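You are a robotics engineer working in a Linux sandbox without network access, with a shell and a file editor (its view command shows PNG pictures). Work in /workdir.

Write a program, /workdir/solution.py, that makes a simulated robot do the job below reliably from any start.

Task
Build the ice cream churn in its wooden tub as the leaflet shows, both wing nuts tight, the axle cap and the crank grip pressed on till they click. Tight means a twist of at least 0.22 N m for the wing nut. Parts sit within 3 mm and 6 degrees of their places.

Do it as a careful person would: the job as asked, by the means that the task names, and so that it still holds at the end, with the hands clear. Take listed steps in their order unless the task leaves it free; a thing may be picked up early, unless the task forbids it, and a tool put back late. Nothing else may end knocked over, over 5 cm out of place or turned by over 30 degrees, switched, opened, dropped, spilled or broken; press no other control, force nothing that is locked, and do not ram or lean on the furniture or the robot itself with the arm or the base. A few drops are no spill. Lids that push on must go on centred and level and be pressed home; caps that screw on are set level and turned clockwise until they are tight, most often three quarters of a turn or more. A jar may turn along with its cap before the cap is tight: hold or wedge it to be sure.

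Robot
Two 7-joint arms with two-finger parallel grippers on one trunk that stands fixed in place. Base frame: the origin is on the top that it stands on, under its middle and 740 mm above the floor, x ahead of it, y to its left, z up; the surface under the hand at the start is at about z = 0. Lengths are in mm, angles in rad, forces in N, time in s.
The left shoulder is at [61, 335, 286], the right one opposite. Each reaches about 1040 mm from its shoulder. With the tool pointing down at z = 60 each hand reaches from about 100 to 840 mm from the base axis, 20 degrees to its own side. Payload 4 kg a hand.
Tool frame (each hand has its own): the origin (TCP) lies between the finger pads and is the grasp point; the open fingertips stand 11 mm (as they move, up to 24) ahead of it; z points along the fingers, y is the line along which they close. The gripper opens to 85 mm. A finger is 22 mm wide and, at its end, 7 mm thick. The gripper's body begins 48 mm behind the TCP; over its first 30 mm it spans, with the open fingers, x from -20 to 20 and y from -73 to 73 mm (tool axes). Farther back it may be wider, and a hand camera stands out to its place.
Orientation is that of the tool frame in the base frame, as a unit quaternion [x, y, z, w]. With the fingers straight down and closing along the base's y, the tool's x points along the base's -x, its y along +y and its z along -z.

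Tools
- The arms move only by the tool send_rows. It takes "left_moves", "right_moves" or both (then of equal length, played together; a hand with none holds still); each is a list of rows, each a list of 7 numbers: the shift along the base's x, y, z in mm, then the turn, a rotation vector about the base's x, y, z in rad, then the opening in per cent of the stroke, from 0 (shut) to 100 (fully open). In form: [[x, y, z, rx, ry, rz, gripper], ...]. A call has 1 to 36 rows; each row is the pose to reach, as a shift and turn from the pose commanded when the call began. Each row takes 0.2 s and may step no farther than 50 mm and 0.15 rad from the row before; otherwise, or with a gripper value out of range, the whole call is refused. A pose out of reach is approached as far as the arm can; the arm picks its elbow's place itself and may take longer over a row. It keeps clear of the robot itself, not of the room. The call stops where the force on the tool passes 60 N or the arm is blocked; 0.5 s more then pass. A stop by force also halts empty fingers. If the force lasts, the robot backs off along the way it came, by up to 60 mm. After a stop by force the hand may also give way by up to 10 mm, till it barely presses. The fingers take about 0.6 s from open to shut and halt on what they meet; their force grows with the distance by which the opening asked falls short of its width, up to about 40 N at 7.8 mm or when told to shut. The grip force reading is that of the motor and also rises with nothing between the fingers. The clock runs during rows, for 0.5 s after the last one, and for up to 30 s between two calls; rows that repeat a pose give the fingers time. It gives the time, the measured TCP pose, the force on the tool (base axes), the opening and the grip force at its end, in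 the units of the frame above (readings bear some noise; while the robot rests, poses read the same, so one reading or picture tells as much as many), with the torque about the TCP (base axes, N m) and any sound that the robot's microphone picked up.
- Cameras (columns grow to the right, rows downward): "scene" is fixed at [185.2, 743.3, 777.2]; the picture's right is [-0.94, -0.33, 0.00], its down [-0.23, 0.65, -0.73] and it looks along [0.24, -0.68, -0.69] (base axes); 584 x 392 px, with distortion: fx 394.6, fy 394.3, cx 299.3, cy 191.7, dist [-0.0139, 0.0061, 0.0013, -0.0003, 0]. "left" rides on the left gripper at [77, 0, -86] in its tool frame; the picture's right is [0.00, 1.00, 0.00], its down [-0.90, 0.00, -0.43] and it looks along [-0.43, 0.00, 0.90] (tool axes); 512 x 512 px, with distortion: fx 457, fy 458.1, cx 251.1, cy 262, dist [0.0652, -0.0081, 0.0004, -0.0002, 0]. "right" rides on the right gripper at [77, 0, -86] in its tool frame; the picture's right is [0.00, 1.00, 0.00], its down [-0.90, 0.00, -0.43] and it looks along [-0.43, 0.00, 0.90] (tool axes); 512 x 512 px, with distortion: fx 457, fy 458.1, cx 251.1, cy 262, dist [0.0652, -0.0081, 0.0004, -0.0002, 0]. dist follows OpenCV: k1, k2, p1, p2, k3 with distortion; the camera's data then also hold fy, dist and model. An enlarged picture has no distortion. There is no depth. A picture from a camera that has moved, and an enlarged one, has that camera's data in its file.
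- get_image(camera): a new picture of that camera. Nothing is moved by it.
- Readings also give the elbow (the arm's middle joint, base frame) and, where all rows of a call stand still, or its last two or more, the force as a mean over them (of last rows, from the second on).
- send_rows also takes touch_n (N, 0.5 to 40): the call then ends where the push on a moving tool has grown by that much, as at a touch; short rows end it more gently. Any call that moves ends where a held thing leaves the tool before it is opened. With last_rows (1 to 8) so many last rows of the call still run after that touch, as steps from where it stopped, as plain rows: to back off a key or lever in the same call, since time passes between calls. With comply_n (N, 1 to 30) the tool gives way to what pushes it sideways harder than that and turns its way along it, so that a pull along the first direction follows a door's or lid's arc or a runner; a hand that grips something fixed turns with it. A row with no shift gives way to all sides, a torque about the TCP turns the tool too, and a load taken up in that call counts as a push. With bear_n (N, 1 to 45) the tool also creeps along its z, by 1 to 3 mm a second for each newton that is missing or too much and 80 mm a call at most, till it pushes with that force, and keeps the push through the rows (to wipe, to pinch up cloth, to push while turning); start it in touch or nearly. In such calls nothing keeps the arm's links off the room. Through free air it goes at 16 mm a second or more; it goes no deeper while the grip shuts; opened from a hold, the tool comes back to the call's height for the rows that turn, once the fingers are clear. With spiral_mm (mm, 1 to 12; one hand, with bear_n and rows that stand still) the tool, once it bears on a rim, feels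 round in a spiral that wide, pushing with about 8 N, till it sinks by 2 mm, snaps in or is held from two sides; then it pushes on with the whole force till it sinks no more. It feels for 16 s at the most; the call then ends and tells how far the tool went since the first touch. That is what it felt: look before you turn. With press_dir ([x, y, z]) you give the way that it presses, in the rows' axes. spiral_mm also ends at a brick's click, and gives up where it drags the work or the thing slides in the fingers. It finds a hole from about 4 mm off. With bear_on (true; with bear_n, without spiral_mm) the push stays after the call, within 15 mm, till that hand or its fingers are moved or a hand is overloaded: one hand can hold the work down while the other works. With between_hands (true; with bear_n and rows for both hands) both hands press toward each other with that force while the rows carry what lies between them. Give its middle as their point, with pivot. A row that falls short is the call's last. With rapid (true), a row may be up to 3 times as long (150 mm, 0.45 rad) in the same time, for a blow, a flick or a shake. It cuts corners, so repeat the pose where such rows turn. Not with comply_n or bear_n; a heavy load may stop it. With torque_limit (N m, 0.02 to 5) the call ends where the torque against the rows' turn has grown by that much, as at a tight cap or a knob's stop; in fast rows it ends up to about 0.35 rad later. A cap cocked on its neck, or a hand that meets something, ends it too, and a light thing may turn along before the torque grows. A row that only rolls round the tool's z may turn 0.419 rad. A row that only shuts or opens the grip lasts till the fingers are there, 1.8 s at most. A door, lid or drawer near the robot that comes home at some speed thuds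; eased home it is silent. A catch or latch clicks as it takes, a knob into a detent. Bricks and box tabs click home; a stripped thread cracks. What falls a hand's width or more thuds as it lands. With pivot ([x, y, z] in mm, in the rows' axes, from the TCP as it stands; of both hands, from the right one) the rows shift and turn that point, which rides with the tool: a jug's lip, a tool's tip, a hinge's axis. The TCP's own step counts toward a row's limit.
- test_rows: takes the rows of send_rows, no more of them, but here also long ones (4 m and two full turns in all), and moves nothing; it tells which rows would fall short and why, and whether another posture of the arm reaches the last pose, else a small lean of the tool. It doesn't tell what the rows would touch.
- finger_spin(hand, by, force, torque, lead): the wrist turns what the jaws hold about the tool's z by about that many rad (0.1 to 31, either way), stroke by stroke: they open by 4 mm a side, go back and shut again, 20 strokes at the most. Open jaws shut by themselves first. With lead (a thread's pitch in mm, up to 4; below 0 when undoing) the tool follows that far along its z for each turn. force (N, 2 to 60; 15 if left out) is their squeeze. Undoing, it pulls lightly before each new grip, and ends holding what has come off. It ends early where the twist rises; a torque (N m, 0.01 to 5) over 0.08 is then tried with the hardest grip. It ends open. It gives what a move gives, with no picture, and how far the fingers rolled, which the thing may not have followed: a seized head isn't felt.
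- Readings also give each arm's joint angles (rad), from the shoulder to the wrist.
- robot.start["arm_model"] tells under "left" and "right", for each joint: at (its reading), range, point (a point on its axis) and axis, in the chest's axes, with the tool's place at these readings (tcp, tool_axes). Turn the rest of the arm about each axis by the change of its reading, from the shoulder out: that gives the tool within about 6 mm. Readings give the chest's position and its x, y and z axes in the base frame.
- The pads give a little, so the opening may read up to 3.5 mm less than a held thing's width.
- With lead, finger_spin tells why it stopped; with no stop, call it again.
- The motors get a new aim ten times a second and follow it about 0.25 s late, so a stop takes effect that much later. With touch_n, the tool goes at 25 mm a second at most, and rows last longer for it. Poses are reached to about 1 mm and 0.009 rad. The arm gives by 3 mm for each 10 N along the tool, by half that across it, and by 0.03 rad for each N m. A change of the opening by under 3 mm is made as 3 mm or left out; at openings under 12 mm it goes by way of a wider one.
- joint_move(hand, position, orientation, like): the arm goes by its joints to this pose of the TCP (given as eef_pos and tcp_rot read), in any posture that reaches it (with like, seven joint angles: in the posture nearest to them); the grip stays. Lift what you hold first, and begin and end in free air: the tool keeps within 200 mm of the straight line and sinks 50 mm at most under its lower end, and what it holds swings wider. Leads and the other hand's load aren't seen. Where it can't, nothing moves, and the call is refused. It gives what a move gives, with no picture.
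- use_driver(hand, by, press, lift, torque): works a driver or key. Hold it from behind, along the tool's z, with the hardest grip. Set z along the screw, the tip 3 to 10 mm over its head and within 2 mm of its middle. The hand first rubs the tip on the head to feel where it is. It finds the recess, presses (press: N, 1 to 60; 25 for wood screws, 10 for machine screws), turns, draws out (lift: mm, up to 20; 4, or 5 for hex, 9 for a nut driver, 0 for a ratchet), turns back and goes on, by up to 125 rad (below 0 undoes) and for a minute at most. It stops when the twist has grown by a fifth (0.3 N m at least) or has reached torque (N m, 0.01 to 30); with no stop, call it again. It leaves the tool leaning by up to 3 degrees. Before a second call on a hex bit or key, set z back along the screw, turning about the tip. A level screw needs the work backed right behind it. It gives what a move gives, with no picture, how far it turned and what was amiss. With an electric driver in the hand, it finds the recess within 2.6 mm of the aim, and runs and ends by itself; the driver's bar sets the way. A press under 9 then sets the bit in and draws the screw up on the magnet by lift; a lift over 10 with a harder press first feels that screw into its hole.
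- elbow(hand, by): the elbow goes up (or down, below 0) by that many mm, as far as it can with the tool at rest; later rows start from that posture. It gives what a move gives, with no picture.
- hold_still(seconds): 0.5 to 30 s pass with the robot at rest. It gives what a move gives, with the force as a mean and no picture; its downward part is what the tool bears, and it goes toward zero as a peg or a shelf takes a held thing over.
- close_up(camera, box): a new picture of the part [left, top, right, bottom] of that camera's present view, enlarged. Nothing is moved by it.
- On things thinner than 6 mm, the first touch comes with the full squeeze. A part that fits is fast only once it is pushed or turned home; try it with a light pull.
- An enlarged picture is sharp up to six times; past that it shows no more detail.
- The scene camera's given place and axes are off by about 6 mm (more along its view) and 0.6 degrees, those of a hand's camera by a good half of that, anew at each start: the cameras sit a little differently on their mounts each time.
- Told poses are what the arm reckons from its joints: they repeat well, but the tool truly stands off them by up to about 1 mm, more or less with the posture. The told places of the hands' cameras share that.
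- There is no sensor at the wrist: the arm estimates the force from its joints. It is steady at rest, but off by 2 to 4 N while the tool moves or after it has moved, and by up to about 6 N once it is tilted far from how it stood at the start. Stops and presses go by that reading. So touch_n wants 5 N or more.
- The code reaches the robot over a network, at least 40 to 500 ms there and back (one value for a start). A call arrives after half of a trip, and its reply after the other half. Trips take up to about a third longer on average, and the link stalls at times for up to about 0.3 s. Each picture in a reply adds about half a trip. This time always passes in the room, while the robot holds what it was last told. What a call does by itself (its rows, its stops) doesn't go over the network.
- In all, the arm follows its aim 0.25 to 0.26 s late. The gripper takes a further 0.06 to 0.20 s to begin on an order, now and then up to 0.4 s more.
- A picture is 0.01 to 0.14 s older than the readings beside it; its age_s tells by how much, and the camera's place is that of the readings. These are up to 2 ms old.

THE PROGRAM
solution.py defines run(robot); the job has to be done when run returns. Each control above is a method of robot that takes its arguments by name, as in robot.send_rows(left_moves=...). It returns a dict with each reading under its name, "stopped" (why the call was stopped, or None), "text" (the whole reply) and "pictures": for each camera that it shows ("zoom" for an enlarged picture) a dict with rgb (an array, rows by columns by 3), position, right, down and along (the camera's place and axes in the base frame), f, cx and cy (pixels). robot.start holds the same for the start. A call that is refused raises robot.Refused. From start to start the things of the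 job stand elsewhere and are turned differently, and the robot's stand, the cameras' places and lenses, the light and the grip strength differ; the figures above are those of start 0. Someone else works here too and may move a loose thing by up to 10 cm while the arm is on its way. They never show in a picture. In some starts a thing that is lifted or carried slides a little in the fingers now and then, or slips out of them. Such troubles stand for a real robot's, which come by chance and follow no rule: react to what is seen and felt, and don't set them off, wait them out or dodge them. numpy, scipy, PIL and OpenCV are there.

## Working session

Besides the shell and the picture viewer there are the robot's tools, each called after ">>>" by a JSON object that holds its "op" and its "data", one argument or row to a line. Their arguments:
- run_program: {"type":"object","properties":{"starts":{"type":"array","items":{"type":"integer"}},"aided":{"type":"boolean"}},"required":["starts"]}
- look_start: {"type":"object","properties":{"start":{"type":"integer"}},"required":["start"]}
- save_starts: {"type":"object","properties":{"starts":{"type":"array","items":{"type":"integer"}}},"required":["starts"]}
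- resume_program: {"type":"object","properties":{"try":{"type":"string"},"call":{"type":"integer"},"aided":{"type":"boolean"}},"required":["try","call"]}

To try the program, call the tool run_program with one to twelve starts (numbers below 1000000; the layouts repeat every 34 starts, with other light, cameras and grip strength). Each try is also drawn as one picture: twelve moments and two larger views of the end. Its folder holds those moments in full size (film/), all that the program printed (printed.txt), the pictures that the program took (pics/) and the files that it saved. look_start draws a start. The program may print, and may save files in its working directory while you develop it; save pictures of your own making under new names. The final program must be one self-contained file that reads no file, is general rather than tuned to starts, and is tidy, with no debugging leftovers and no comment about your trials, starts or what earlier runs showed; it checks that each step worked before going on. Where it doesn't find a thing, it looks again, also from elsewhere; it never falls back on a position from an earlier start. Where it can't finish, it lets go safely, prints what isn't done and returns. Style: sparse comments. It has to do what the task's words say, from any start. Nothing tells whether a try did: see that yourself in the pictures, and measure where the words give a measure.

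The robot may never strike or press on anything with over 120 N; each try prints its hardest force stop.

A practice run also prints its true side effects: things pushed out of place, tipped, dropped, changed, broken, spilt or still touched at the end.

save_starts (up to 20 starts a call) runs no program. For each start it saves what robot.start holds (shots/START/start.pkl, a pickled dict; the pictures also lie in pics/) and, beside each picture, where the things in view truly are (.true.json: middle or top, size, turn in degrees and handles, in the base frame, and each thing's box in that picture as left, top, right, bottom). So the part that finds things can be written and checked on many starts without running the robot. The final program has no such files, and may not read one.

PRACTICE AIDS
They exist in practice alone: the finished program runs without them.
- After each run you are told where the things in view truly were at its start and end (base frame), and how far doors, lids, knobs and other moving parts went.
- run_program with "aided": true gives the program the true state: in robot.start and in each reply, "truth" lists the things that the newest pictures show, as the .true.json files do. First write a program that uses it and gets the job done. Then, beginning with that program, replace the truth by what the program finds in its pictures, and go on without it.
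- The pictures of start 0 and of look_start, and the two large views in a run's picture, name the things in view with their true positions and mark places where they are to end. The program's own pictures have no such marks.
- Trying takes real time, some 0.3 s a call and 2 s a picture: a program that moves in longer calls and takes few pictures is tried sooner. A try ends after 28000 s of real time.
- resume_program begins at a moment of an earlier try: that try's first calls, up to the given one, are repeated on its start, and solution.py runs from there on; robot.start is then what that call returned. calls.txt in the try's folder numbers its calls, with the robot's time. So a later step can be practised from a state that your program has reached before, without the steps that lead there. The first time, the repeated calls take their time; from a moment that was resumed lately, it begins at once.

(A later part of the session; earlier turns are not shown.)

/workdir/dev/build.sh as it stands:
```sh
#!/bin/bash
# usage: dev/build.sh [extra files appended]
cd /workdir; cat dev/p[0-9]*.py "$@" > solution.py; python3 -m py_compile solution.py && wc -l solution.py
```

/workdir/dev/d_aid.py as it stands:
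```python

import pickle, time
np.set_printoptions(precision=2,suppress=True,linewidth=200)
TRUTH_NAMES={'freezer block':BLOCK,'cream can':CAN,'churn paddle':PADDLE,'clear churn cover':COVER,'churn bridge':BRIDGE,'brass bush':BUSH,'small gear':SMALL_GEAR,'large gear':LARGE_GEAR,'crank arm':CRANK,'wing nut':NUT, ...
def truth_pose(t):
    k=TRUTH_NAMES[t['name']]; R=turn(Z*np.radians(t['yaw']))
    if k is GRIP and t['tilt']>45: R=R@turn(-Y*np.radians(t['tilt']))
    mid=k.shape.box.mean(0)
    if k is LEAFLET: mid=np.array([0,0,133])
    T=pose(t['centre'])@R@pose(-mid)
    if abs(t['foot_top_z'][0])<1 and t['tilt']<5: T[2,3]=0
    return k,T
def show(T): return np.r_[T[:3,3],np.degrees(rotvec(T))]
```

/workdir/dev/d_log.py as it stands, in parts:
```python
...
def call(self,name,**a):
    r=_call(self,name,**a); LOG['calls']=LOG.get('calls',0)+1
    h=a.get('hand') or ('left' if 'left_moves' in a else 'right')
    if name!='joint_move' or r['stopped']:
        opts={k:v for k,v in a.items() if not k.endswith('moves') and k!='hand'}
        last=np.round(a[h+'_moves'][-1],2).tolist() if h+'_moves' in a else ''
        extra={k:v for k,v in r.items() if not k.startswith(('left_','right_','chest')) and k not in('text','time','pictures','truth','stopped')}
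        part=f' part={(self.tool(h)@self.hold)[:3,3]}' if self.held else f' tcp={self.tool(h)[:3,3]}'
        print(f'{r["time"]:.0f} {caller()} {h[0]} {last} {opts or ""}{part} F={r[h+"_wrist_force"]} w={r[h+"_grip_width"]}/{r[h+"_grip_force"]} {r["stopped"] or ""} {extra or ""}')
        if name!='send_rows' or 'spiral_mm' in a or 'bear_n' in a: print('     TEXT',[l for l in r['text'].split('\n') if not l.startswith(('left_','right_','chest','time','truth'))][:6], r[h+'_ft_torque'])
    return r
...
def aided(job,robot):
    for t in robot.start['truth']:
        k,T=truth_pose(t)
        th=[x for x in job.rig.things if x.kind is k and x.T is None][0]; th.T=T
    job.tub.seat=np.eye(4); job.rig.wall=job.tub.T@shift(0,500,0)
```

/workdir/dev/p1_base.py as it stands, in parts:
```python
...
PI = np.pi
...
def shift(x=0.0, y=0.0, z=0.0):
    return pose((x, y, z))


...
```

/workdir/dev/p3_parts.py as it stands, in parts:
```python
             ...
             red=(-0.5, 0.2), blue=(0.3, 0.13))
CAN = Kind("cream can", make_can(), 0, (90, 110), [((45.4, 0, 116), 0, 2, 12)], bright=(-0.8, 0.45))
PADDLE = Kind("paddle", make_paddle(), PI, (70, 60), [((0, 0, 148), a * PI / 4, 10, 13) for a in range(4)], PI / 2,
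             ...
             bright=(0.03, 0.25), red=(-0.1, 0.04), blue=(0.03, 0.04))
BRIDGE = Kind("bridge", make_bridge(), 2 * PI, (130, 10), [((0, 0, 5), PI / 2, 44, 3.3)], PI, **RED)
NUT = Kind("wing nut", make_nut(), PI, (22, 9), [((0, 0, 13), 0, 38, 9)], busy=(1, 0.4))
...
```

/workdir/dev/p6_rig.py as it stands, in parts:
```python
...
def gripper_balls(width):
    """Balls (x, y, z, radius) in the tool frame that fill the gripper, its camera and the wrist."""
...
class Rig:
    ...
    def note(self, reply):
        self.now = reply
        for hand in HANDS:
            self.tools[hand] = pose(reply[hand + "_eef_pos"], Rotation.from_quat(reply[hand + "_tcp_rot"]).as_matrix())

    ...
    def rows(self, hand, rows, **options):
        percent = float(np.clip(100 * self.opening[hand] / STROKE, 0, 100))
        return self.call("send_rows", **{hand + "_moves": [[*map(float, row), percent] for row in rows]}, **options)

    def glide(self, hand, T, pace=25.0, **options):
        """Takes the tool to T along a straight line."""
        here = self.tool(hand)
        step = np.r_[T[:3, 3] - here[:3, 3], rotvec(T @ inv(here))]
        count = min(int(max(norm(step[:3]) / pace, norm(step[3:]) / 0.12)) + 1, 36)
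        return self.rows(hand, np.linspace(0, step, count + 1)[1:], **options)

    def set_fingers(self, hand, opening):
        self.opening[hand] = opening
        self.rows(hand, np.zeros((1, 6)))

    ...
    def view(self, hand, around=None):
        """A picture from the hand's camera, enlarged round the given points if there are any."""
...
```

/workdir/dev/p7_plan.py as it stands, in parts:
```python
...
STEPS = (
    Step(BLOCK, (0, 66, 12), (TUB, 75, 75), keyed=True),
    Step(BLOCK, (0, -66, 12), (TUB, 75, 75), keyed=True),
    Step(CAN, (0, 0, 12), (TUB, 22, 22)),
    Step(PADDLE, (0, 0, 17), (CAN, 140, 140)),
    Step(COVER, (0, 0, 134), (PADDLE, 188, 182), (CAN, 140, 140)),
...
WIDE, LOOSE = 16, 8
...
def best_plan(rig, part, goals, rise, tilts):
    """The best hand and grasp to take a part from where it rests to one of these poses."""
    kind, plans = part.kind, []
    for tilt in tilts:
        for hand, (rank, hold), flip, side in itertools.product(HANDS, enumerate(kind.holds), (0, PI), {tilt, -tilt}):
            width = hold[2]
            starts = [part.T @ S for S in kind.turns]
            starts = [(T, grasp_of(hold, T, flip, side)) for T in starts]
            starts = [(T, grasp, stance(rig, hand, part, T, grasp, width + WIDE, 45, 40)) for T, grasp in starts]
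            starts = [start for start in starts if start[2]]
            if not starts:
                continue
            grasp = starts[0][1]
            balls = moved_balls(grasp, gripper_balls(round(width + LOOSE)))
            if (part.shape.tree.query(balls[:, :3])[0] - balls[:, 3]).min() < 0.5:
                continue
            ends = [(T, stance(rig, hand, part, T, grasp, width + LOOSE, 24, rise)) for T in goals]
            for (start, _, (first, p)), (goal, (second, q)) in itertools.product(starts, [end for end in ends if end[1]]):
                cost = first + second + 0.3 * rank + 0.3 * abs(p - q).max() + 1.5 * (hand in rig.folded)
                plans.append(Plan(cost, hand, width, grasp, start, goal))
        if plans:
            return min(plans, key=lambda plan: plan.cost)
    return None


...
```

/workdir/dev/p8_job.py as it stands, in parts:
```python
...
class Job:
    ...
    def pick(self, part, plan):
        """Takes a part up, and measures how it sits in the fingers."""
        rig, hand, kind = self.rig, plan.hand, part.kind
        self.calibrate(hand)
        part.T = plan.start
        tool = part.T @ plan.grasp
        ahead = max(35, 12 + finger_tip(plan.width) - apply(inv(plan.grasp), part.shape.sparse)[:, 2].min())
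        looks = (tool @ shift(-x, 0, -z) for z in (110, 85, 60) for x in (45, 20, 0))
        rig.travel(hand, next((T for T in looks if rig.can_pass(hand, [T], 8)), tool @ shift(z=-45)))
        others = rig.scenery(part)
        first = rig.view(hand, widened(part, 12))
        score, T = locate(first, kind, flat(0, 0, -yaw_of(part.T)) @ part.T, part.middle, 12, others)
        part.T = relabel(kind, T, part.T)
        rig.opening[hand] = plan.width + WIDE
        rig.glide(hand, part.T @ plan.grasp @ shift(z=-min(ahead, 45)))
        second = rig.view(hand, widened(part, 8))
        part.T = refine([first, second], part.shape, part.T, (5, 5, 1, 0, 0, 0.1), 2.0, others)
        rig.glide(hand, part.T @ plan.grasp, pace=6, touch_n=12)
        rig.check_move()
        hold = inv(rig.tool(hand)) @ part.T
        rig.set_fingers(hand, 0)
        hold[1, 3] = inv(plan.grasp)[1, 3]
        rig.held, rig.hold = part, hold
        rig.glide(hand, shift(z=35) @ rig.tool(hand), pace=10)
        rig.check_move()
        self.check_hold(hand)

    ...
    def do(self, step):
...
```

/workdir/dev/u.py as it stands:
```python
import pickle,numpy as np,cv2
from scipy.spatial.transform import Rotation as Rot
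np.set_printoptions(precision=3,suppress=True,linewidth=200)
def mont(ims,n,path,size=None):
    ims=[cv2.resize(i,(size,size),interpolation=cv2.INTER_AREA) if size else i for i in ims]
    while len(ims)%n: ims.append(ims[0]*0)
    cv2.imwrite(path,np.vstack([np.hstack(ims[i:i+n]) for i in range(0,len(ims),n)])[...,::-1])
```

```bash
cd /workdir; sed -i 's/and k not in(.text.,/and "allow" not in k and k not in("text",/; s/not k.startswith((.left_.,.right_.,.chest.)) and k not in/not k.startswith(("left","right","chest")) and k not in/' dev/d_log.py; sed 's/{"\(left\|right\) joints allow.*//' runs/011_start0/printed.txt | cut -c1-210
```

```text
== freezer block
   calibrate 3 [ 1.9  -2.82 -5.77  0.04  0.14 -0.01] [345.45  -0.56  -0.     0.    -0.   -90.16]
30 pick r [32.69, 32.23, -74.38, 0.0, 0.0, -0.01, 75.12]  tcp=[346.  178.8 164.1] F=[-0.7, -1.7, 1.3] w=64.3/0.1  
   [1] pick freezerblock d=[-0.77 -0.89 -1.59 -0.    0.   -0.46] sc=0.49>0.71 at [344.52 177.94  -1.59  -0.     0.   -44.97]
32 pick r [-1.48, -0.86, -37.26, -0.0, 0.0, -0.01, 75.12] {'touch_n': 12} tcp=[344.5 177.9 126.1] F=[-0.6, -2.0, 0.7] w=64.0/0.0  
34 pick r [0.0, 0.0, 0.0, 0.0, 0.0, 0.0, 0.0]  tcp=[344.6 178.  126.6] F=[-0.5, -2.0, 0.7] w=48.0/40.2  
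35 pick r [0.0, 0.0, 35.0, 0.0, 0.0, 0.0, 0.0]  part=[343.89 177.77  33.81] F=[1.0, -0.9, -0.1] w=48.0/39.2  
   [2] check_hold freezerblock d=[ 0.05  0.31  1.02 -0.   -0.92 -0.23] sc=0.40>0.81 at [343.34 176.5   32.8   -0.72   0.2  -44.78]
   [3] aim tub d=[ 0.39  0.01  0.   -0.    0.    0.  ] sc=0.61>0.73 at [345.84  -0.54   0.     0.    -0.   -90.16]
46 aim r [55.16, -0.55, 0.8, 0.0, 0.0, -0.0, 0.0]  part=[411.61  -0.12 129.4 ] F=[-0.1, -1.7, -1.3] w=48.0/39.8  
   [4] check_hold freezerblock d=[0.09 0.07 0.01 0.09 0.19 0.11] sc=0.74>0.73 at [412.96  -0.26 129.4    0.65  -0.01 -90.62]
49 insert r [-0.17, 0.44, -51.39, -0.01, 0.01, 0.01, 0.0] {'touch_n': 8} part=[411.8   -1.11  78.49] F=[0.0, -1.1, -1.0] w=48.0/39.8  
51 insert r [-0.17, 0.24, -15.49, 0.0, -0.0, -0.0, 0.0] {'touch_n': 8} part=[411.    -0.71  63.09] F=[-0.9, -0.4, -1.3] w=48.0/39.7  
55 insert r [0.63, -0.16, -53.09, 0.0, -0.0, -0.0, 0.0] {'touch_n': 8} part=[411.14  -0.91  10.29] F=[0.3, -1.2, -1.0] w=48.0/39.5  
56 release r [0.0, 0.0, 0.0, 0.0, 0.0, 0.0, 65.73]  tcp=[411.2  -0.6 139.1] F=[0.5, -1.0, 0.2] w=56.0/0.1  
58 release r [-0.19, 0.0, 24.0, 0.0, 0.0, 0.0, 65.73]  tcp=[411.   -0.7 162.7] F=[-0.1, 0.2, -0.9] w=56.0/0.0  
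== freezer block
63 pick r [31.07, 34.34, -73.88, 0.0, 0.0, 0.01, 75.12]  tcp=[522.9  71.2 164.4] F=[0.5, -0.3, 0.2] w=64.3/0.1  
   [5] pick freezerblock d=[-0.58 -0.79 -1.63 -0.   -0.   -0.71] sc=0.53>0.72 at [522.19  69.45  -1.63  -0.    -0.   -41.23]
66 pick r [-0.71, -1.75, -37.61, -0.0, 0.01, -0.01, 75.12] {'touch_n': 12} tcp=[521.5  68.6 126.4] F=[0.2, -1.6, 0.4] w=64.0/0.2  
68 pick r [0.0, 0.0, 0.0, 0.0, 0.0, 0.0, 0.0]  tcp=[521.6  68.8 127.8] F=[-0.3, -1.4, 2.4] w=48.0/39.7  
69 pick r [0.0, 0.0, 35.0, 0.0, 0.0, 0.0, 0.0]  part=[522.69  70.47  34.58] F=[1.2, -1.3, -1.8] w=48.0/39.8  
   [6] check_hold freezerblock d=[-0.15  0.32  0.83 -0.32 -1.43 -0.62] sc=0.35>0.76 at [522.02  67.73  33.74  -0.96   0.23 -41.12]
   [7] aim tub d=[ 0.25 -0.56  0.   -0.    0.   -0.  ] sc=0.49>0.68 at [346.09  -1.1    0.     0.    -0.   -90.16]
80 aim r [55.1, -0.14, 1.56, 0.0, 0.0, 0.0, 0.0]  part=[279.9    0.47 130.44] F=[-1.9, -0.6, -0.4] w=48.0/39.8  
   [8] check_hold freezerblock d=[-0.09  0.04  0.23  0.01  0.28 -0.12] sc=0.72>0.73 at [281.09   0.14 130.21   0.39  -0.08 -89.75]
84 insert r [-0.33, -0.6, -52.2, -0.0, 0.01, -0.01, 0.0] {'touch_n': 8} part=[278.62  -1.51  78.1 ] F=[-0.1, -0.9, -0.6] w=48.0/39.7  
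86 insert r [0.37, 0.6, -15.1, -0.0, -0.01, 0.0, 0.0] {'touch_n': 8} part=[279.46  -0.52  63.  ] F=[-0.9, -0.9, 0.1] w=48.0/39.4  
89 insert r [0.57, -0.4, -53.0, -0.0, -0.0, -0.0, 0.0] {'touch_n': 8} part=[280.    -0.57  10.4 ] F=[-2.6, -0.7, 2.5] w=48.0/39.6  
90 release r [0.0, 0.0, 0.0, 0.0, 0.0, 0.0, 65.73]  tcp=[279.5  -1.2 138.7] F=[-0.9, -1.1, 1.3] w=56.0/0.1  
92 release r [-0.48, -0.19, 23.99, 0.0, 0.0, 0.0, 65.73]  tcp=[279.3  -1.1 163.3] F=[0.5, -0.2, 0.7] w=56.0/0.0  
== cream can
   calibrate 3 [ 1.37  0.88 -0.59 -0.03 -0.15 -0.08] [345.47  -0.14   0.     0.    -0.   -90.13]
134 pick l [38.58, 24.89, -74.42, 0.0, 0.0, -0.0, 21.13]  tcp=[600.3 194.  164.2] F=[1.8, -1.1, -1.6] w=18.0/0.1  
   [9] pick creamcan d=[-0.93 -0.48 -2.51 -0.    0.    1.83] sc=0.44>0.48 at [573.93 231.89  -2.51  -0.     0.   -55.17]
137 pick l [-0.44, 0.62, -38.13, -0.0, 0.0, 0.03, 21.13] {'touch_n': 12} tcp=[599.1 194.9 125.9] F=[1.8, -1.7, 0.2] w=18.0/0.1  
138 pick l [0.0, 0.0, 0.0, 0.0, 0.0, 0.0, 0.0]  tcp=[599.1 194.7 125.6] F=[1.7, -1.2, -0.1] w=3.6/36.5  
140 pick l [0.0, 0.0, 35.0, 0.0, 0.0, 0.0, 0.0]  part=[573.72 232.24  33.22] F=[0.5, 0.4, -4.4] w=3.6/36.2  
   [10] check_hold creamcan d=[-0.03  0.53  0.04 -0.29 -0.25 -0.43] sc=0.34>0.73 at [574.12 230.73  32.82  -0.5   -0.54 -54.73]
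   [11] aim tub d=[-0.56 -0.43 -0.   -0.   -0.    0.  ] sc=0.74>0.85 at [344.92  -0.57   0.     0.    -0.   -90.13]
149 aim l [69.41, -12.56, 0.35, -0.0, 0.0, 0.0, 0.0]  part=[344.95  -0.33 172.25] F=[1.8, -1.6, -4.5] w=3.6/36.2  
   [12] check_hold creamcan d=[-0.    0.39 -0.26 -0.05  0.17  0.18] sc=0.76>0.79 at [345.97  -0.95 172.28   0.14  -0.3  -60.31]
156 insert l [-0.23, 0.4, -147.41, 0.0, 0.01, 0.0, 0.0] {'touch_n': 8} part=[345.37  -0.62  24.88] F=[1.2, -0.8, -1.7] w=3.6/36.3  
159 insert l [-0.03, 0.2, -14.91, -0.0, 0.0, 0.0, 0.0] {'touch_n': 8} part=[344.18  -1.06  10.25] F=[2.5, -0.7, -1.5] w=3.6/36.0  
160 insert l [0.17, 0.3, -0.21, 0.0, -0.0, -0.0, 0.0] {'touch_n': 8} part=[344.28  -1.06  10.65] F=[2.7, -0.8, -1.5] w=3.6/36.5  
161 release l [0.0, 0.0, 0.0, 0.0, 0.0, 0.0, 11.74]  tcp=[367.  -39.7 138.6] F=[2.3, -0.9, -0.1] w=10.0/0.0  
162 release l [0.15, -0.21, 24.0, 0.0, 0.0, 0.0, 11.74]  tcp=[366.7 -39.8 162.1] F=[2.0, 0.0, -1.3] w=10.0/0.1  
== paddle
175 pick r [30.12, -35.25, -64.99, 0.01, 0.01, 0.01, 30.52]  tcp=[ 353.3 -325.9  204.4] F=[0.1, -1.1, 1.2] w=26.0/0.0  
   [13] pick paddle d=[-0.1   0.14 -1.11  0.   -0.   -0.25] sc=0.48>0.53 at [ 353.42 -325.41   -1.11    0.      0.   -138.84]
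178 pick r [0.12, 0.49, -45.8, -0.0, -0.0, 0.0, 30.52] {'touch_n': 12} tcp=[ 353.8 -325.2  159. ] F=[-0.5, -0.8, 1.6] w=26.0/0.0  
179 pick r [0.0, 0.0, 0.0, 0.0, 0.0, 0.0, 0.0]  tcp=[ 353.8 -325.3  159.1] F=[-0.4, -1.2, 1.7] w=10.0/39.8  
181 pick r [0.0, 0.0, 35.0, 0.0, 0.0, 0.0, 0.0]  part=[ 352.97 -325.17   34.19] F=[-1.4, -1.1, -2.4] w=10.0/40.1  
   [14] check_hold paddle d=[-0.07 -0.   -0.61  0.05 -0.68  0.04] sc=0.43>0.49 at [ 352.48 -324.6    34.81   -0.25    0.51 -138.98]
   [15] aim creamcan d=[ 1.33  0.35  0.    0.   -0.   -0.  ] sc=0.65>0.92 at [345.62  -0.71  12.     0.     0.   -90.13]
192 aim r [56.03, 0.82, 0.29, -0.0, 0.01, 0.0, 0.0]  part=[344.49  -0.59 169.81] F=[-1.0, -1.1, -0.8] w=10.0/39.4  
   [16] check_hold paddle d=[-0.02 -0.02  0.12  0.01  0.29  0.2 ] sc=0.52>0.50 at [346.    -0.65 169.69   0.17  -0.25 -90.36]
194 insert r [0.36, -0.2, -26.69, 0.0, 0.0, 0.0, 0.0] {'touch_n': 8} part=[344.52  -0.27 143.29] F=[0.2, -3.1, 0.0] w=10.0/39.7  
196 insert r [0.06, -0.8, -15.29, 0.0, -0.01, -0.01, 0.0] {'touch_n': 8} part=[345.38  -0.95 128.09] F=[0.3, -2.2, -0.3] w=10.0/39.3  
203 insert r [0.16, 0.2, -113.09, 0.0, -0.0, 0.0, 0.0] {'touch_n': 8} part=[346.08  -1.15  15.39] F=[0.3, -1.2, 2.1] w=10.0/39.6  
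204 release r [0.0, 0.0, 0.0, 0.0, 0.0, 0.0, 21.13]  tcp=[346.2  -0.9 173.9] F=[0.3, -1.4, 1.6] w=18.0/0.1  
206 release r [0.0, 0.05, 24.0, 0.0, 0.0, 0.0, 21.13]  tcp=[345.9  -1.  198.5] F=[0.5, -1.9, 0.4] w=18.0/0.1  
== cover
221 pick l [37.07, -26.3, -74.62, 0.0, 0.0, -0.0, 51.64]  tcp=[497.6 380.9  70.1] F=[1.4, -1.3, 0.6] w=44.0/0.0  
   [17] pick cover d=[ 0.    0.05 -0.76 -0.    0.    0.34] sc=0.51>0.64 at [ 497.37  381.15   -0.76   -0.     -0.   -125.66]
223 pick l [-0.23, 0.25, -36.08, 0.0, -0.0, 0.0, 51.64] {'touch_n': 12} tcp=[497.1 380.8  34.1] F=[1.7, 0.0, 0.0] w=44.0/0.0  
225 pick l [0.0, 0.0, 0.0, 0.0, 0.0, 0.0, 0.0]  tcp=[497.6 381.3  34.1] F=[1.7, 0.1, -1.3] w=28.1/40.1  
226 pick l [0.0, 0.0, 35.0, 0.0, 0.0, 0.0, 0.0]  part=[497.06 381.3   34.24] F=[1.8, -1.1, -0.4] w=28.1/39.4  
   [18] check_hold cover d=[ 0.06 -0.18 -0.05  0.08 -0.25  0.01] sc=0.53>0.59 at [ 497.29  381.34   34.28    0.14    0.1  -125.56]
   [19] aim paddle d=[-1.12  0.64  0.   -0.    0.    0.  ] sc=0.15>0.59 at [344.95  -0.51  17.    -0.    -0.   -90.3 ]
234 aim l [38.3, -38.53, 0.42, 0.0, 0.0, -0.0, 0.0]  part=[345.7   -0.04 212.08] F=[2.0, -0.1, -1.7] w=28.1/39.5  
   [20] check_hold cover d=[ 0.08 -0.07 -0.14  0.01  0.08 -0.02] sc=0.66>0.65 at [ 345.91   -0.18  212.22    0.05   -0.26 -134.94]
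236 insert l [-0.89, -0.44, -27.22, 0.0, 0.0, -0.0, 0.0] {'touch_n': 8} part=[345.49  -0.79 185.32] F=[0.7, 1.3, 0.3] w=28.1/39.8  
239 insert l [-0.49, 0.26, -15.32, 0.0, 0.0, 0.01, 0.0] {'touch_n': 8} part=[344.65  -0.28 169.92] F=[-0.3, 0.0, -0.3] w=28.1/40.3  
241 insert l [0.88, -0.23, -26.92, -0.01, -0.0, 0.0, 0.0] {'touch_n': 8} part=[345.26  -0.85 143.42] F=[-0.5, 0.9, 0.7] w=28.1/39.9  
243 insert l [0.38, 0.07, -11.42, 0.0, 0.0, 0.0, 0.0] {'touch_n': 8} part=[345.69  -0.29 133.32] F=[-1.6, 1.1, 4.3] w=28.1/39.9  
243 insert l [-0.02, -0.43, -1.32, 0.0, 0.0, 0.0, 0.0] {'touch_n': 8} part=[345.79  -0.29 133.32] F=[-1.9, 1.2, 5.2] w=28.1/40.1  
245 release l [0.0, 0.0, 0.0, 0.0, 0.0, 0.0, 42.25]  tcp=[345.4  -0.3 168. ] F=[-0.9, 0.6, 0.7] w=35.6/0.0  
246 release l [0.07, -0.08, 24.0, 0.0, 0.0, 0.0, 42.25]  tcp=[345.3  -1.1 189.8] F=[-0.5, 1.0, -0.1] w=35.6/0.1  
== bridge
256 pick l [-42.5, -12.78, -64.61, -0.0, -0.0, -0.01, 70.42]  tcp=[ 398.  -189.7   71.1] F=[1.3, 1.0, -2.8] w=59.6/0.2  
   [21] pick bridge d=[ 0.1  -0.05 -0.27  0.   -0.    0.02] sc=0.87>0.86 at [ 397.49 -189.83   -0.27    0.      0.   -164.26]
260 pick l [-0.51, -0.13, -47.58, -0.0, -0.0, 0.0, 70.42] {'touch_n': 12} tcp=[ 397.  -189.7   21.7] F=[0.6, -0.7, -1.3] w=59.6/0.0  
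262 pick l [0.0, 0.0, 0.0, 0.0, 0.0, 0.0, 0.0]  tcp=[ 397.2 -189.9   23.2] F=[-0.3, 0.4, 0.8] w=34.0/39.5  
263 pick l [0.0, 0.0, 35.0, 0.0, 0.0, 0.0, 0.0]  part=[ 397.92 -189.18   34.63] F=[1.2, -0.8, -5.0] w=34.0/39.8  
   [22] check_hold bridge d=[ 0.02 -0.15  1.44 -0.06 -0.53 -0.04] sc=0.47>0.85 at [ 397.97 -189.32   33.19    0.77    0.17 -164.21]
   [23] aim tub d=[ 0.16  0.63  0.    0.   -0.    0.  ] sc=0.68>0.69 at [345.08   0.06   0.     0.    -0.   -90.13]
272 aim l [0.81, -54.27, -0.09, 0.0, 0.0, 0.0, 0.0]  part=[345.48  -0.22 241.69] F=[0.6, 0.5, -4.5] w=34.0/39.7  
   [24] check_hold bridge d=[ 0.03 -0.04  0.34 -0.01  0.19  0.05] sc=0.81>0.82 at [345.55  -0.36 241.35  -0.15  -0.29 -90.3 ]
275 insert l [-0.44, 0.3, -50.35, 0.0, 0.0, 0.0, 0.0] {'touch_n': 8} part=[345.42   0.43 191.85] F=[1.1, 0.2, -2.9] w=34.0/39.7  
277 insert l [-0.34, -0.4, -15.85, 0.0, 0.0, -0.0, 0.0] {'touch_n': 8} part=[344.86   0.33 175.85] F=[-0.1, -1.3, -2.7] w=34.0/39.5  
279 insert l [0.16, -0.1, -17.85, -0.01, -0.0, 0.01, 0.0] {'touch_n': 8} part=[345.12  -0.1  159.55] F=[1.6, -1.6, 0.3] w=34.0/39.7  
280 release l [0.0, 0.0, 0.0, 0.0, 0.0, 0.0, 61.03]  tcp=[344.5  -0.2 181.9] F=[1.1, -0.9, 0.2] w=51.6/0.1  
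281 release l [-0.07, 0.27, 24.0, 0.0, 0.0, 0.0, 61.03]  tcp=[344.9  -0.3 206.4] F=[0.5, 0.4, -1.1] w=51.6/0.1  
```

View /workdir/runs/011_start0/film.png

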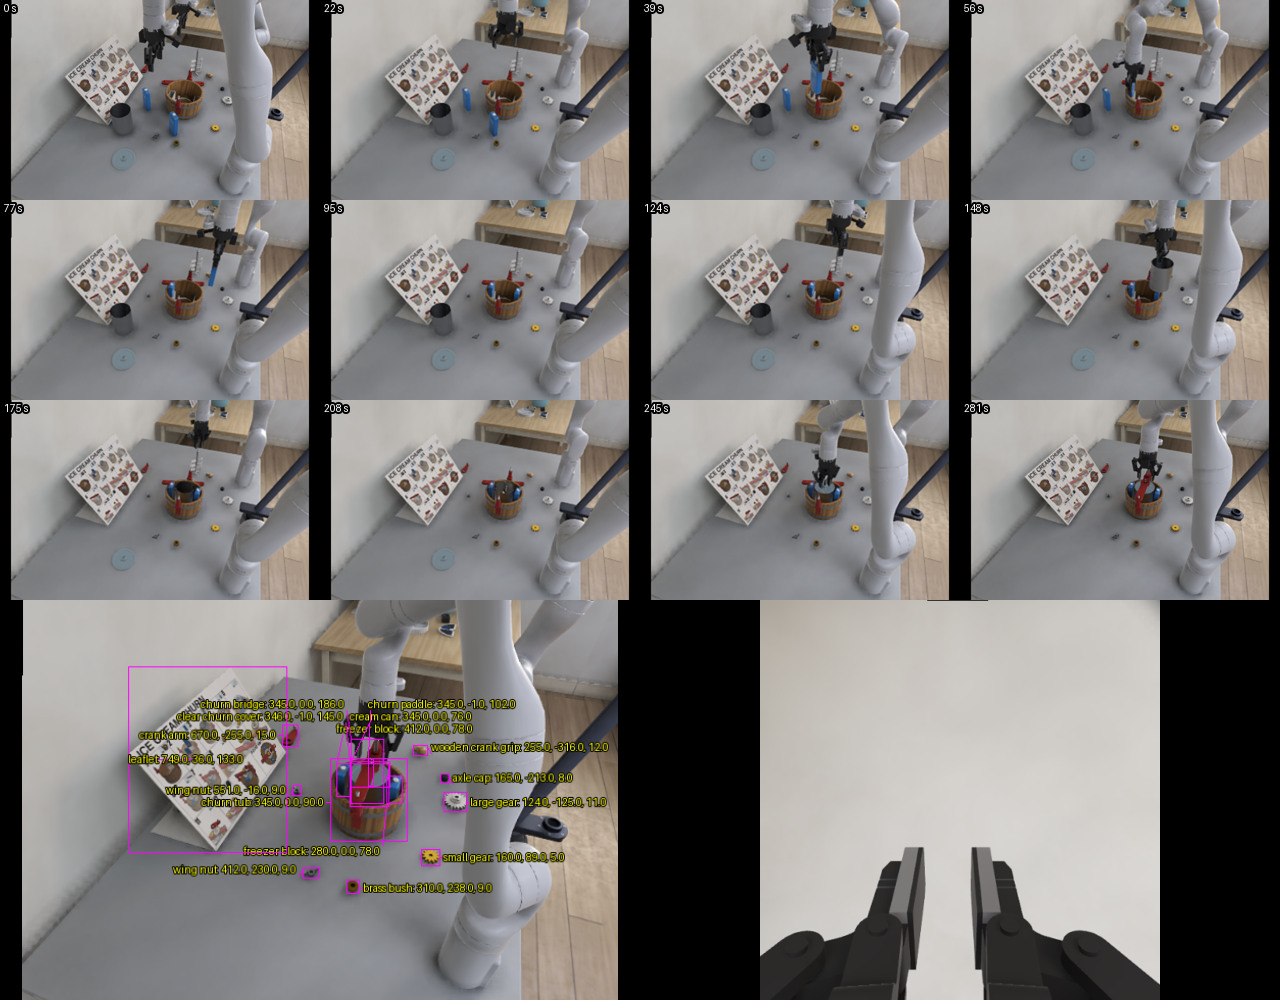

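```bash
cd /workdir
python3 - <<'E'
s=open('dev/d_log.py').read()
s=s.replace('''if not k.startswith(('left_','right_','chest')) and''','''if not k.startswith(('left','right','chest')) and''')
s+='''
class Proxy:
    def __init__(s,robot,start=None,n=0): s.r=robot; s.start=start or robot.start; s.n=n; s.Refused=robot.Refused
    def __getattr__(s,name):
        f=getattr(s.r,name)
        def g(**a):
            s.n+=1; return f(**a)
        return g
def plain(v):
    return {k:plain(x) for k,x in v.items()} if isinstance(v,dict) else v
def save(job,tag):
    rig=job.rig; st=plain({k:v for k,v in rig.robot.start.items() if k!='text'})
    for p in st['pictures'].values(): p['rgb']=np.zeros(p['rgb'].shape[:2]+(0,),np.uint8)
    pickle.dump(dict(n=rig.robot.n,start=st,rig={k:getattr(rig,k) for k in('mount','opening','folded','wall')},things=[{k:v for k,v in vars(t).items() if k not in('kind','shape')} for t in rig.things],job={k:v for k,v in vars(job).items() if k not in('rig','tub','leaflet')}),open(f'state_{tag}.pkl','wb'))
def begin(robot):
    if 'STATE' in globals():
        import base64; S=pickle.loads(base64.b64decode(STATE))
        job=Job(Proxy(robot,S['start'],S['n'])); job.rig.note(robot.start); vars(job.rig).update(S['rig']); vars(job).update(S['job'])
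        for t,d in zip(job.rig.things,S['things']): vars(t).update(d)
        return job,FIRST
    return Job(Proxy(robot)),0
'''
open('dev/d_log.py','w').write(s)
s=open('dev/p3_parts.py').read()
s=s.replace("[((0, 0, 5), PI / 2, 44, 3.3)]","[((0, 0, 5), PI / 2, 34, 3.0)]").replace("[((45.4, 0, 116), 0, 2, 12)]","[((44.6, 0, 116), 0, 4, 12)]")
open('dev/p3_parts.py','w').write(s)
s=open('dev/p7_plan.py').read()
s=s.replace("gripper_balls(round(width + LOOSE)))","gripper_balls(round(width + WIDE)))")
open('dev/p7_plan.py','w').write(s)
s=open('dev/p8_job.py').read()
s=s.replace('''        rig.glide(hand, part.T @ plan.grasp, pace=6''','''        part.T = shift(z=plan.start[2, 3] - part.T[2, 3]) @ part.T
        rig.glide(hand, part.T @ plan.grasp, pace=6''')
open('dev/p8_job.py','w').write(s)
E
cat > dev/resume.py <<'E'
import sys,pickle,base64,subprocess
t,tag=sys.argv[1:3]; raw=open(f'runs/{t}/state_{tag}.pkl','rb').read()
open('/tmp/state.py','w').write(f'\nSTATE={base64.b64encode(raw)!r}\nFIRST={int(tag)}\n')
subprocess.run(['dev/build.sh','dev/d_aid.py','dev/d_log.py','/tmp/state.py',*sys.argv[3:]]); print('resume',t,'call',pickle.loads(raw)['n'])
E
cat > dev/e1.py <<'E'
_insert=Job.insert
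def insert(self,hand,step,spin):
    _insert(self,hand,step,spin)
    rig=self.rig
    if step.kind is NUT:
        rig.view(hand)
        if step.seat[0,3]>0:
            for k in range(4):
                r=rig.call('finger_spin',hand=hand,by=20 if k else 6,force=20,torque=0.35,lead=1.25); rig.view(hand)
                print(r['text'][:600])
        else:
            for k in range(22):
                rig.opening[hand]=0
                r=rig.rows(hand,np.linspace(0,[0,0,-0.625,0,0,-PI],9)[1:],torque_limit=0.35); print(r[hand+'_ft_torque'],r[hand+'_joint angles'])
                if r['stopped']: break
                rig.set_fingers(hand,46)
                rig.rows(hand,np.linspace(0,[0,0,0,0,0,PI],9)[1:])
                rig.set_fingers(hand,0)
            rig.view(hand)
Job.insert=insert
def run(robot):
    job,first=begin(robot)
    if not first: aided(job,robot)
    try:
        for k,step in enumerate(STEPS[:13]):
            if k>=first: save(job,k); print('==',k,step.kind.name); job.do(step)
    except Exception: print(traceback.format_exc())
E
dev/build.sh dev/d_aid.py dev/d_log.py dev/e1.py
```

```text
1317 solution.py
```

>>> {"op": "run_program", "data": {
  "starts": [0],
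  "aided": true
}}

```text
start 0: the program ran to its end; ended at 835 s after 318 calls; force stops 0; side effects: none; picture: runs/012_start0/film.png
truly, at the start (base frame, mm): freezer block middle [344.0, 179.0, 66.0], turned -44.0 degrees; freezer block middle [521.0, 70.0, 66.0], turned 139.0 degrees; cream can middle [574.0, 232.0, 64.0], turned 108.0 degrees; churn paddle middle [353.0, -324.0, 86.0], turned 41.0 degrees; clear churn cover middle [497.0, 381.0, 11.0], turned -126.0 degrees; churn bridge middle [397.0, -189.0, 26.0], turned -164.0 degrees; brass bush middle [310.0, 238.0, 9.0], turned 68.0 degrees; small gear middle [160.0, 89.0, 5.0], turned -150.0 degrees; large gear middle [124.0, -125.0, 11.0], turned 83.0 degrees; crank arm middle [670.0, -255.0, 15.0], turned -89.0 degrees; wing nut middle [412.0, 230.0, 9.0], turned -136.0 degrees; wing nut middle [551.0, -16.0, 9.0], turned 139.0 degrees; axle cap middle [165.0, -213.0, 8.0], turned -150.0 degrees; wooden crank grip middle [259.0, -310.0, 12.0], turned -33.0 degrees; churn tub middle [345.0, 0.0, 90.0], turned -90.0 degrees; leaflet middle [749.0, 36.0, 133.0], turned -90.0 degrees
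truly, at the end (base frame, mm): freezer block middle [412.0, -7.0, 78.0], turned -90.0 degrees; freezer block middle [280.0, -8.0, 78.0], turned 90.0 degrees; cream can middle [345.0, -8.0, 76.0], turned 104.0 degrees; churn paddle middle [345.0, -8.0, 102.0], turned 90.0 degrees; clear churn cover middle [344.0, -8.0, 145.0], turned 172.0 degrees; churn bridge middle [345.0, -7.0, 186.0], turned -90.0 degrees; brass bush middle [426.0, 57.0, 12.0], turned 119.0 degrees; small gear middle [351.0, 17.0, 175.0], turned -171.0 degrees; large gear middle [346.0, -12.0, 189.0], turned -90.0 degrees; crank arm middle [343.0, -79.0, 204.0], turned -89.0 degrees; wing nut middle [298.0, 116.0, 7.0], turned -118.0 degrees; axle cap middle [323.0, -68.0, 20.0], turned 149.0 degrees; wooden crank grip middle [255.0, -316.0, 12.0], turned -111.0 degrees; churn tub middle [345.0, -7.0, 90.0], turned -90.0 degrees; leaflet middle [749.0, 36.0, 133.0], turned -90.0 degrees
 l [0.01, 0.46, -34.72, -0.0, 0.0, -0.0, 44.6] {'touch_n': 12} tcp=[ 164.8 -213.1   28. ] F=[1.2, -0.6, 1.1] w=37.6/0.2  
802 pick l [0.0, 0.0, 0.0, 0.0, 0.0, 0.0, 0.0]  tcp=[ 164.9 -213.    29.3] F=[1.0, -0.7, 0.7] w=22.0/39.9  
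804 pick l [0.0, 0.0, 35.0, 0.0, 0.0, 0.0, 0.0]  part=[ 164.13 -214.13   35.9 ] F=[1.0, -0.6, -0.9] w=22.0/40.1  
   [50] check_hold axlecap d=[ 0.12 -0.06  1.9   0.04 -0.1  -0.02] sc=0.22>0.34 at [ 164.31 -214.29   34.01   -0.05   -0.17 -150.21]
   [51] aim bridge d=[-0.15  0.24  0.   -0.   -0.   -0.  ] sc=0.05>0.09 at [345.63   0.42 160.     0.    -0.   -90.37]
810 aim l [38.78, -38.93, -0.1, 0.0, 0.0, 0.0, 0.0]  part=[345.32 -47.32 222.3 ] F=[1.5, 1.4, -2.4] w=22.0/39.6  
   [52] check_hold axlecap d=[-0.03 -0.01  0.58 -0.01 -0.17  0.01] sc=0.33>0.37 at [ 345.4   -47.35  221.72   -0.04    0.3  -135.23]
812 insert l [-0.15, -0.12, -7.72, -0.0, -0.0, 0.0, 0.0] {'touch_n': 8} part=[345.33 -47.59 214.42] F=[1.6, 0.4, -1.2] w=22.0/40.4  
814 insert l [-0.15, 0.18, -15.42, -0.01, -0.0, 0.0, 0.0] {'touch_n': 8} part=[345.63 -47.73 209.52] F=[2.3, -0.2, -1.6] w=22.0/40.0 stopped in row 7 (left hand): the force on the tool changed by as much as was asked; the commanded pose now lies on the row's line, as far along as the tool got {'stopped in row 7 (left hand)': "the force on the tool changed by as much as was asked; the commanded pose now lies on the row's line, as far along as the tool got"}
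831 insert l [0.0, 0.0, 0.0, 0.0, 0.0, 0.0, 0.0] {'bear_n': 10, 'spiral_mm': 3} part=[345.78 -51.62 209.63] F=[3.9, -0.3, 6.5] w=22.0/39.9  {'the left tool went since the first touch': [0.2, -3.2, 0.0]}
     TEXT ["left joints allow a turn about the tool's z of: [4.189, -3.84]", 'the left tool went since the first touch: [0.2, -3.2, 0.0]'] [0.44, 0.6, -0.06]
832 insert l [-0.25, 3.78, -11.62, 0.01, 0.01, 0.02, 0.0] {'touch_n': 8} part=[343.91 -51.9  209.53] F=[1.3, -1.6, -0.7] w=22.0/39.2 stopped in row 3 (left hand): the force on the tool changed by as much as was asked; the commanded pose now lies on the row's line, as far along as the tool got {'stopped in row 3 (left hand)': "the force on the tool changed by as much as was asked; the commanded pose now lies on the row's line, as far along as the tool got"}
834 release l [0.0, 0.0, 0.0, 0.0, 0.0, 0.0, 35.21]  tcp=[342.7 -51.5 240. ] F=[1.7, -1.0, -1.2] w=30.0/0.1  
835 release l [0.09, -0.04, 24.0, 0.0, 0.0, 0.0, 35.21]  tcp=[342.8 -52.  264.1] F=[0.4, -2.2, -0.4] w=30.0/0.0  {'heard': 'thud'}
```

```bash
cd /workdir; cat > dev/pr.sh <<'E'
#!/bin/bash
# usage: pr.sh TRY FROM TO  (step numbers)
sed -n "/^== $2 /,/^== $3 /p" /workdir/runs/$1/printed.txt | sed -e "s/ {'stopped in row.*//" -e 's/stopped in row \([0-9]*\) ([a-z]* hand): the force on the tool changed.*/TOUCH\1/' -e "s/\"\(left\|right\) joints allow[^]]*\]\",\?//" -e 's/-0\.0,/0,/g; s/0\.0,/0,/g; s/  */ /g' | cut -c1-${4:-230}
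E
chmod +x dev/pr.sh; dev/pr.sh 012_start0 6 7 400 | grep -v "^\(left\|right\)_\|^chest\|^time"
```

```text
== 6 wing nut
289 pick l [31.26, -32.71, -74.66, 0, 0, 0, 63.38] tcp=[411.9 230. 61.9] F=[1.5, -0.2, -0.5] w=54.5/0.1 
 [25] pick wingnut d=[ 0.01 -0.03 0.36 0. 0. 0.02] sc=0.40>0.41 at [ 412.17 230.15 0.36 -0. 0. -135.8 ]
291 pick l [0.27, 0.15, -34.96, 0, 0, 0, 63.38] {'touch_n': 12} tcp=[411.8 229.7 27. ] F=[2.5, -0.8, -0.5] w=54.5/0.0 
293 pick l [0, 0, 0, 0, 0, 0, 0.0] tcp=[411.9 229.7 27.2] F=[2.5, -0.8, -0.3] w=37.6/40.0 
295 pick l [0, 0, 35.0, 0, 0, 0, 0.0] part=[412.56 229.88 34.6 ] F=[2.0, -1.2, -2.0] w=37.6/39.5 
 [26] check_hold wingnut d=[ 0.02 0.02 0.08 -0.03 -0.13 -0.03] sc=0.31>0.33 at [ 412.59 229.8 34.52 0.05 -0.15 -135.75]
 [27] aim tub d=[ 0. -0. 0. 0. 0. 0.] sc=0.31>0.31 at [344.99 0.44 0. -0. -0. -90.15]
307 aim l [55.29, -0.93, 0.78, 0, 0, 0, 0.0] part=[ 345.02 -112.21 192.32] F=[0.7, 1.1, -0.4] w=37.6/38.9 
 [28] check_hold wingnut d=[ 0.01 -0. -0.01 -0.04 -0.05 -0.09] sc=0.32>0.32 at [ 345.13 -112.26 192.33 -0.05 -0.09 -90.1 ]
309 insert l [-0.43, 0.66, -9.33, 0, 0, 0, 0.0] {'touch_n': 8} part=[ 344.22 -111.66 183.43] F=[1.4, 1.8, 0.6] w=37.6/39.6 
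311 insert l [0.37, 0.16, -15.43, 0, 0, 0, 0.0] {'touch_n': 8} part=[ 344.92 -111.82 177.43] F=[1.4, 0.8, 1.1] w=37.6/39.5 TOUCH7
322 insert l [0, 0, 0, 0, 0, 0, 0.0] {'bear_n': 10, 'spiral_mm': 3} part=[ 340.46 -120.13 176.73] F=[10.9, -5.3, 4.3] w=37.6/40.1 {'the left tool went since the first touch': [-5.0, -8.2, -0.6]}
 TEXT [ 'the left tool went since the first touch: [-5.0, -8.2, -0.6]'] [-0.11, 0.93, -0.01]
324 insert l [4.57, 8.46, -8.73, 0, 0.01, -0.01, 0.0] {'touch_n': 8} part=[ 340.14 -120.46 176.43] F=[4.2, 0.8, -0.6] w=37.6/39.5 TOUCH4
346 insert l {'by': 6, 'force': 20, 'torque': 0.35, 'lead': 1.25} part=[ 339.38 -120.36 175.23] F=[1.1, -0.5, 0.1] w=55.2/0.0 {'fingers rolled': 6.004, 'strokes': 3}
 TEXT ['fingers rolled: 6.004', 'strokes: 3'] [0, 0.19, -0.08]
411 insert l {'by': 20, 'force': 20, 'torque': 0.35, 'lead': 1.25} part=[ 339.92 -120.68 172.53] F=[0.6, 1.0, 0.0] w=55.2/0.2 {'fingers rolled': 14.137, 'strokes': 6}
 TEXT ['fingers rolled: 14.137', 'strokes: 6'] [-0.28, 0.22, -0.03]
472 insert l {'by': 20, 'force': 20, 'torque': 0.35, 'lead': 1.25} part=[ 339.54 -120.64 171.13] F=[0.4, -1.2, -0.3] w=55.2/0.1 {'fingers rolled': 12.566, 'strokes': 5}
 TEXT ['fingers rolled: 12.566', 'strokes: 5'] [0.21, 0.14, -0.09]
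515 insert l {'by': 20, 'force': 20, 'torque': 0.35, 'lead': 1.25} part=[ 339.07 -120.87 167.74] F=[0.7, -0.6, -0.2] w=15.2/39.2 the grip shut on nothing {'fingers rolled': 5.166, 'strokes': 3}
 TEXT ['fingers rolled: 5.166', 'strokes: 3', 'stopped: the grip shut on nothing'] [0.3, 0.29, -0.01]
516 release l [0, 0, 0, 0, 0, 0, 53.99] tcp=[ 339.1 -120.1 194.8] F=[0.3, 0.3, -0.5] w=46.0/0.1 
518 release l [0.08, 0.6, 23.99, 0, 0, 0, 53.99] tcp=[ 339.1 -119.1 218.6] F=[0.7, -0.2, -1.5] w=46.0/0.1 
== 7 wing nut
```

```bash
cd /workdir; dev/pr.sh 012_start0 7 8 200 | grep -v "^\(left\|right\)_\|^chest\|^time" | head -60; ls runs/012_start0/pics | grep png | tr '\n' ' '
```

```text
== 7 wing nut
534 pick l [29.18, 33.65, -74.16, 0, 0, 0.01, 63.38] tcp=[550.6 -16.9 62.8] F=[1.1, 0.4, -0.9] w=54.0/0.0 
 [29] pick wingnut d=[-0.07 -0.05 -0.85 -0. 0. 0.01] sc=0.28>0.38 at [550.71 -16.5 -0.85 -0. 0. -40.79]
536 pick l [0.11, 0.4, -35.86, 0.01, 0, 0, 63.38] {'touch_n': 12} tcp=[551.3 -16.4 26.9] F=[1.3, -0.3, 0.2] w=54.0/0.1 
538 pick l [0, 0, 0, 0, 0, 0, 0.0] tcp=[551. -16.3 27.1] F=[1.1, -0.6, 0.5] w=37.6/39.2 
540 pick l [0, 0, 35.0, 0, 0, 0, 0.0] part=[550.27 -16.34 35.2 ] F=[2.7, -1.1, -1.3] w=37.6/39.3 
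 [30] check_hold wingnut d=[ 0.18 0.03 1.07 0.01 -0.19 -0.13] sc=0.11>0.33 at [550.53 -16.28 34.13 -0.17 -0.23 -40.6 ]
 [31] aim tub d=[0. 0. 0. 0. 0. 0.] sc=0.00>0.00 at [344.99 0.44 0. -0. -0. -90.15]
550 aim l [55.49, 0.09, 0.17, 0, 0.01, 0, 0.0] part=[345.78 112.58 192.03] F=[0.4, 0.6, -0.3] w=37.6/40.3 
 [32] check_hold wingnut d=[ 0.04 -0. 0.02 -0.01 -0.06 0.2 ] sc=0.31>0.33 at [345.94 112.56 192.01 -0.14 -0.13 -90.21]
551 insert l [-0.67, -0.21, -9.01, 0, 0, 0, 0.0] {'touch_n': 8} part=[344.96 111.88 183.21] F=[1.8, 0.8, -0.3] w=37.6/39.6 
553 insert l [0.23, 0.49, -15.21, 0, 0, 0, 0.0] {'touch_n': 8} part=[344.86 112.24 178.81] F=[1.5, 0.6, 1.2] w=37.6/39.7 TOUCH6
560 insert l [0, 0, 0, 0, 0, 0, 0.0] {'bear_n': 10, 'spiral_mm': 3} part=[340.6 117.72 173.21] F=[0.9, -0.6, 1.2] w=37.6/39.5 stopped in row 2 (left hand): it sank and bears again, or is held from two
 TEXT [ 'the left tool went since the first touch: [-4.1, 5.7, -5.7]', 'stopped in row 2 (left hand): it sank and bears again, or is held from two sides; the commanded pose is now the measured one'] [
561 insert l [4.43, -5.51, -5.21, 0.01, -0.01, 0.01, 0.0] {'touch_n': 8} part=[340.45 117.59 172.91] F=[2.1, -0.2, -0.4] w=37.6/39.6 TOUCH3
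564 insert l [0, 0, -0.62, 0, 0, -3.14, 0.0] {'torque_limit': 0.35} part=[342.82 118.22 174.21] F=[2.0, 1.7, 3.7] w=37.6/39.2 
[-0.04, 0.3, -0.05] [-0.281, 0.857, -1.628, 1.929, 0.869, 1.377, 1.55]
566 insert l [0, 0, 0, 0, 0, 0, 53.99] part=[343.17 118.12 174.31] F=[1.1, -1.4, -1.7] w=46.0/0.1 {'heard': 'thud'}
569 insert l [0, 0, 0, 0, 0, 3.14, 53.99] part=[341.01 117.73 172.91] F=[1.2, -1.3, -1.1] w=46.0/0.1 
571 insert l [0, 0, 0, 0, 0, 0, 0.0] part=[341.12 118.23 172.71] F=[0.1, -0.4, -0.7] w=0.0/32.4 
574 insert l [0, 0, -0.62, 0, 0, -3.14, 0.0] {'torque_limit': 0.35} part=[342.22 117.86 171.41] F=[1.3, -1.7, -1.7] w=0.0/31.5 
[0.21, 0.36, -0.03] [-0.283, 0.86, -1.628, 1.939, 0.876, 1.367, 1.545]
575 insert l [0, 0, 0, 0, 0, 0, 53.99] part=[342.08 117.56 171.61] F=[0.4, 0.5, -2.1] w=46.4/0.0 
578 insert l [0, 0, 0, 0, 0, 3.14, 53.99] part=[341.76 117.83 171.41] F=[2.2, -0.5, 0.1] w=46.0/0.1 
580 insert l [0, 0, 0, 0, 0, 0, 0.0] part=[341.36 117.63 172.11] F=[0.8, -0.2, 0.7] w=0.0/31.6 
583 insert l [0, 0, -0.62, 0, 0, -3.14, 0.0] {'torque_limit': 0.35} part=[341.77 117.36 171.81] F=[1.9, 0, 0.5] w=0.0/32.5 
[-0.07, 0.47, -0.09] [-0.279, 0.864, -1.63, 1.936, 0.876, 1.375, 1.543]
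584 insert l [0, 0, 0, 0, 0, 0, 53.99] part=[342.27 117.37 171.31] F=[0.2, 1.2, 0.7] w=46.0/0.0 
587 insert l [0, 0, 0, 0, 0, 3.14, 53.99] part=[340.72 117.33 171.21] F=[0.8, -0.4, -0.7] w=45.6/0.0 
588 insert l [0, 0, 0, 0, 0, 0, 0.0] part=[340.72 112.41 171.71] F=[0.5, -11.1, -1.4] w=7.6/39.3 
591 insert l [0, 0, -0.62, 0, 0, -3.14, 0.0] {'torque_limit': 0.35} part=[344.26 117.57 175.92] F=[0.5, -1.8, -0.4] w=0.0/29.2 stopped in row 6 (left hand): the held thing left the tool; the commanded
[0.28, 0.06, 0.0] [-0.024, 0.337, -0.85, 1.948, 0.311, 0.972, 1.03]
593 release l [0, 0, 0, 0, 0, 0, 53.99] tcp=[343.7 117.5 204. ] F=[0.7, -1.3, -1.1] w=46.0/0.0 
594 release l [-0.37, 0.22, 24.0, 0, 0, 0, 53.99] tcp=[343.4 117.6 227.6] F=[1.3, 0.3, -1.2] w=46.0/0.1 
== 8 bush
000_left.png 000_right.png 000_scene.png 005_right.png 008_right.png 011_right.png 014_zoom.png 016_zoom.png 021_zoom.png 026_zoom.png 029_zoom.png 038_zoom.png 041_zoom.png 046_zoom.png 051_zoom.png 053_zoom.png 068_left.png 071_left.png 073_left.png 077_zoom.png 079_zoom.png 084_zoom.png 089_zoom.png 091_zoom.png 103_zoom.png 106_zoom.png 110_zoom.png 115_zoom.png 117_zoom.png 130_zoom.png 132_zoom.png 136_zoom.png 140_zoom.png 142_zoom.png 154_zoom.png 156_zoom.png 161_zoom.png 164_zoom.png 166_zoom.png 176_zoom.png 178_zoom.png 183_zoom.png 187_zoom.png 190_zoom.png 196_left.png 199_left.png 202_left.png 205_left.png 208_left.png 214_zoom.png 216_zoom.png 220_zoom.png 225_zoom.png 227_zoom.png 232_left.png 247_left.png 255_zoom.png 257_zoom.png 261_zoom.png 265_zoom.png 267_zoom.png 280_zoom.png 282_zoom.png 286_zoom.png 290_zoom.png 292_zoom.png 304_zoom.png 306_zoom.png 310_zoom.png 312_zoom.png 314_zoom.png 326_zoom.png 328_zoom.png 332_zoom.png 335_zoom.png 337_zoom.png 348_zoom.png 350_zoom.png 354_zoom.png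 357_zoom.png 359_zoom.png 
```

```bash
cd /workdir; cat > dev/m.py <<'E'
import sys,glob,cv2; sys.path.insert(0,'dev')
from u import mont
t=sys.argv[1]; n=int(sys.argv[2]); size=int(sys.argv[3]); ims=[]
for a in sys.argv[4:]:
    f=(glob.glob(f'runs/{t}/dbg{int(a[1:]):03d}_*.jpg') if a[0]=='d' else glob.glob(f'runs/{t}/pics/{int(a):03d}_*.png'))[0]
    im=cv2.resize(cv2.imread(f),(size,size),interpolation=cv2.INTER_AREA); cv2.putText(im,a,(3,14),0,0.5,(255,255,0),1); ims.append(im[...,::-1])
mont(ims,n,'/tmp/m.png')
E
python3 dev/m.py 012_start0 4 360 d25 d26 187 d28 196 199 202 205
```

```text
(no output)
```

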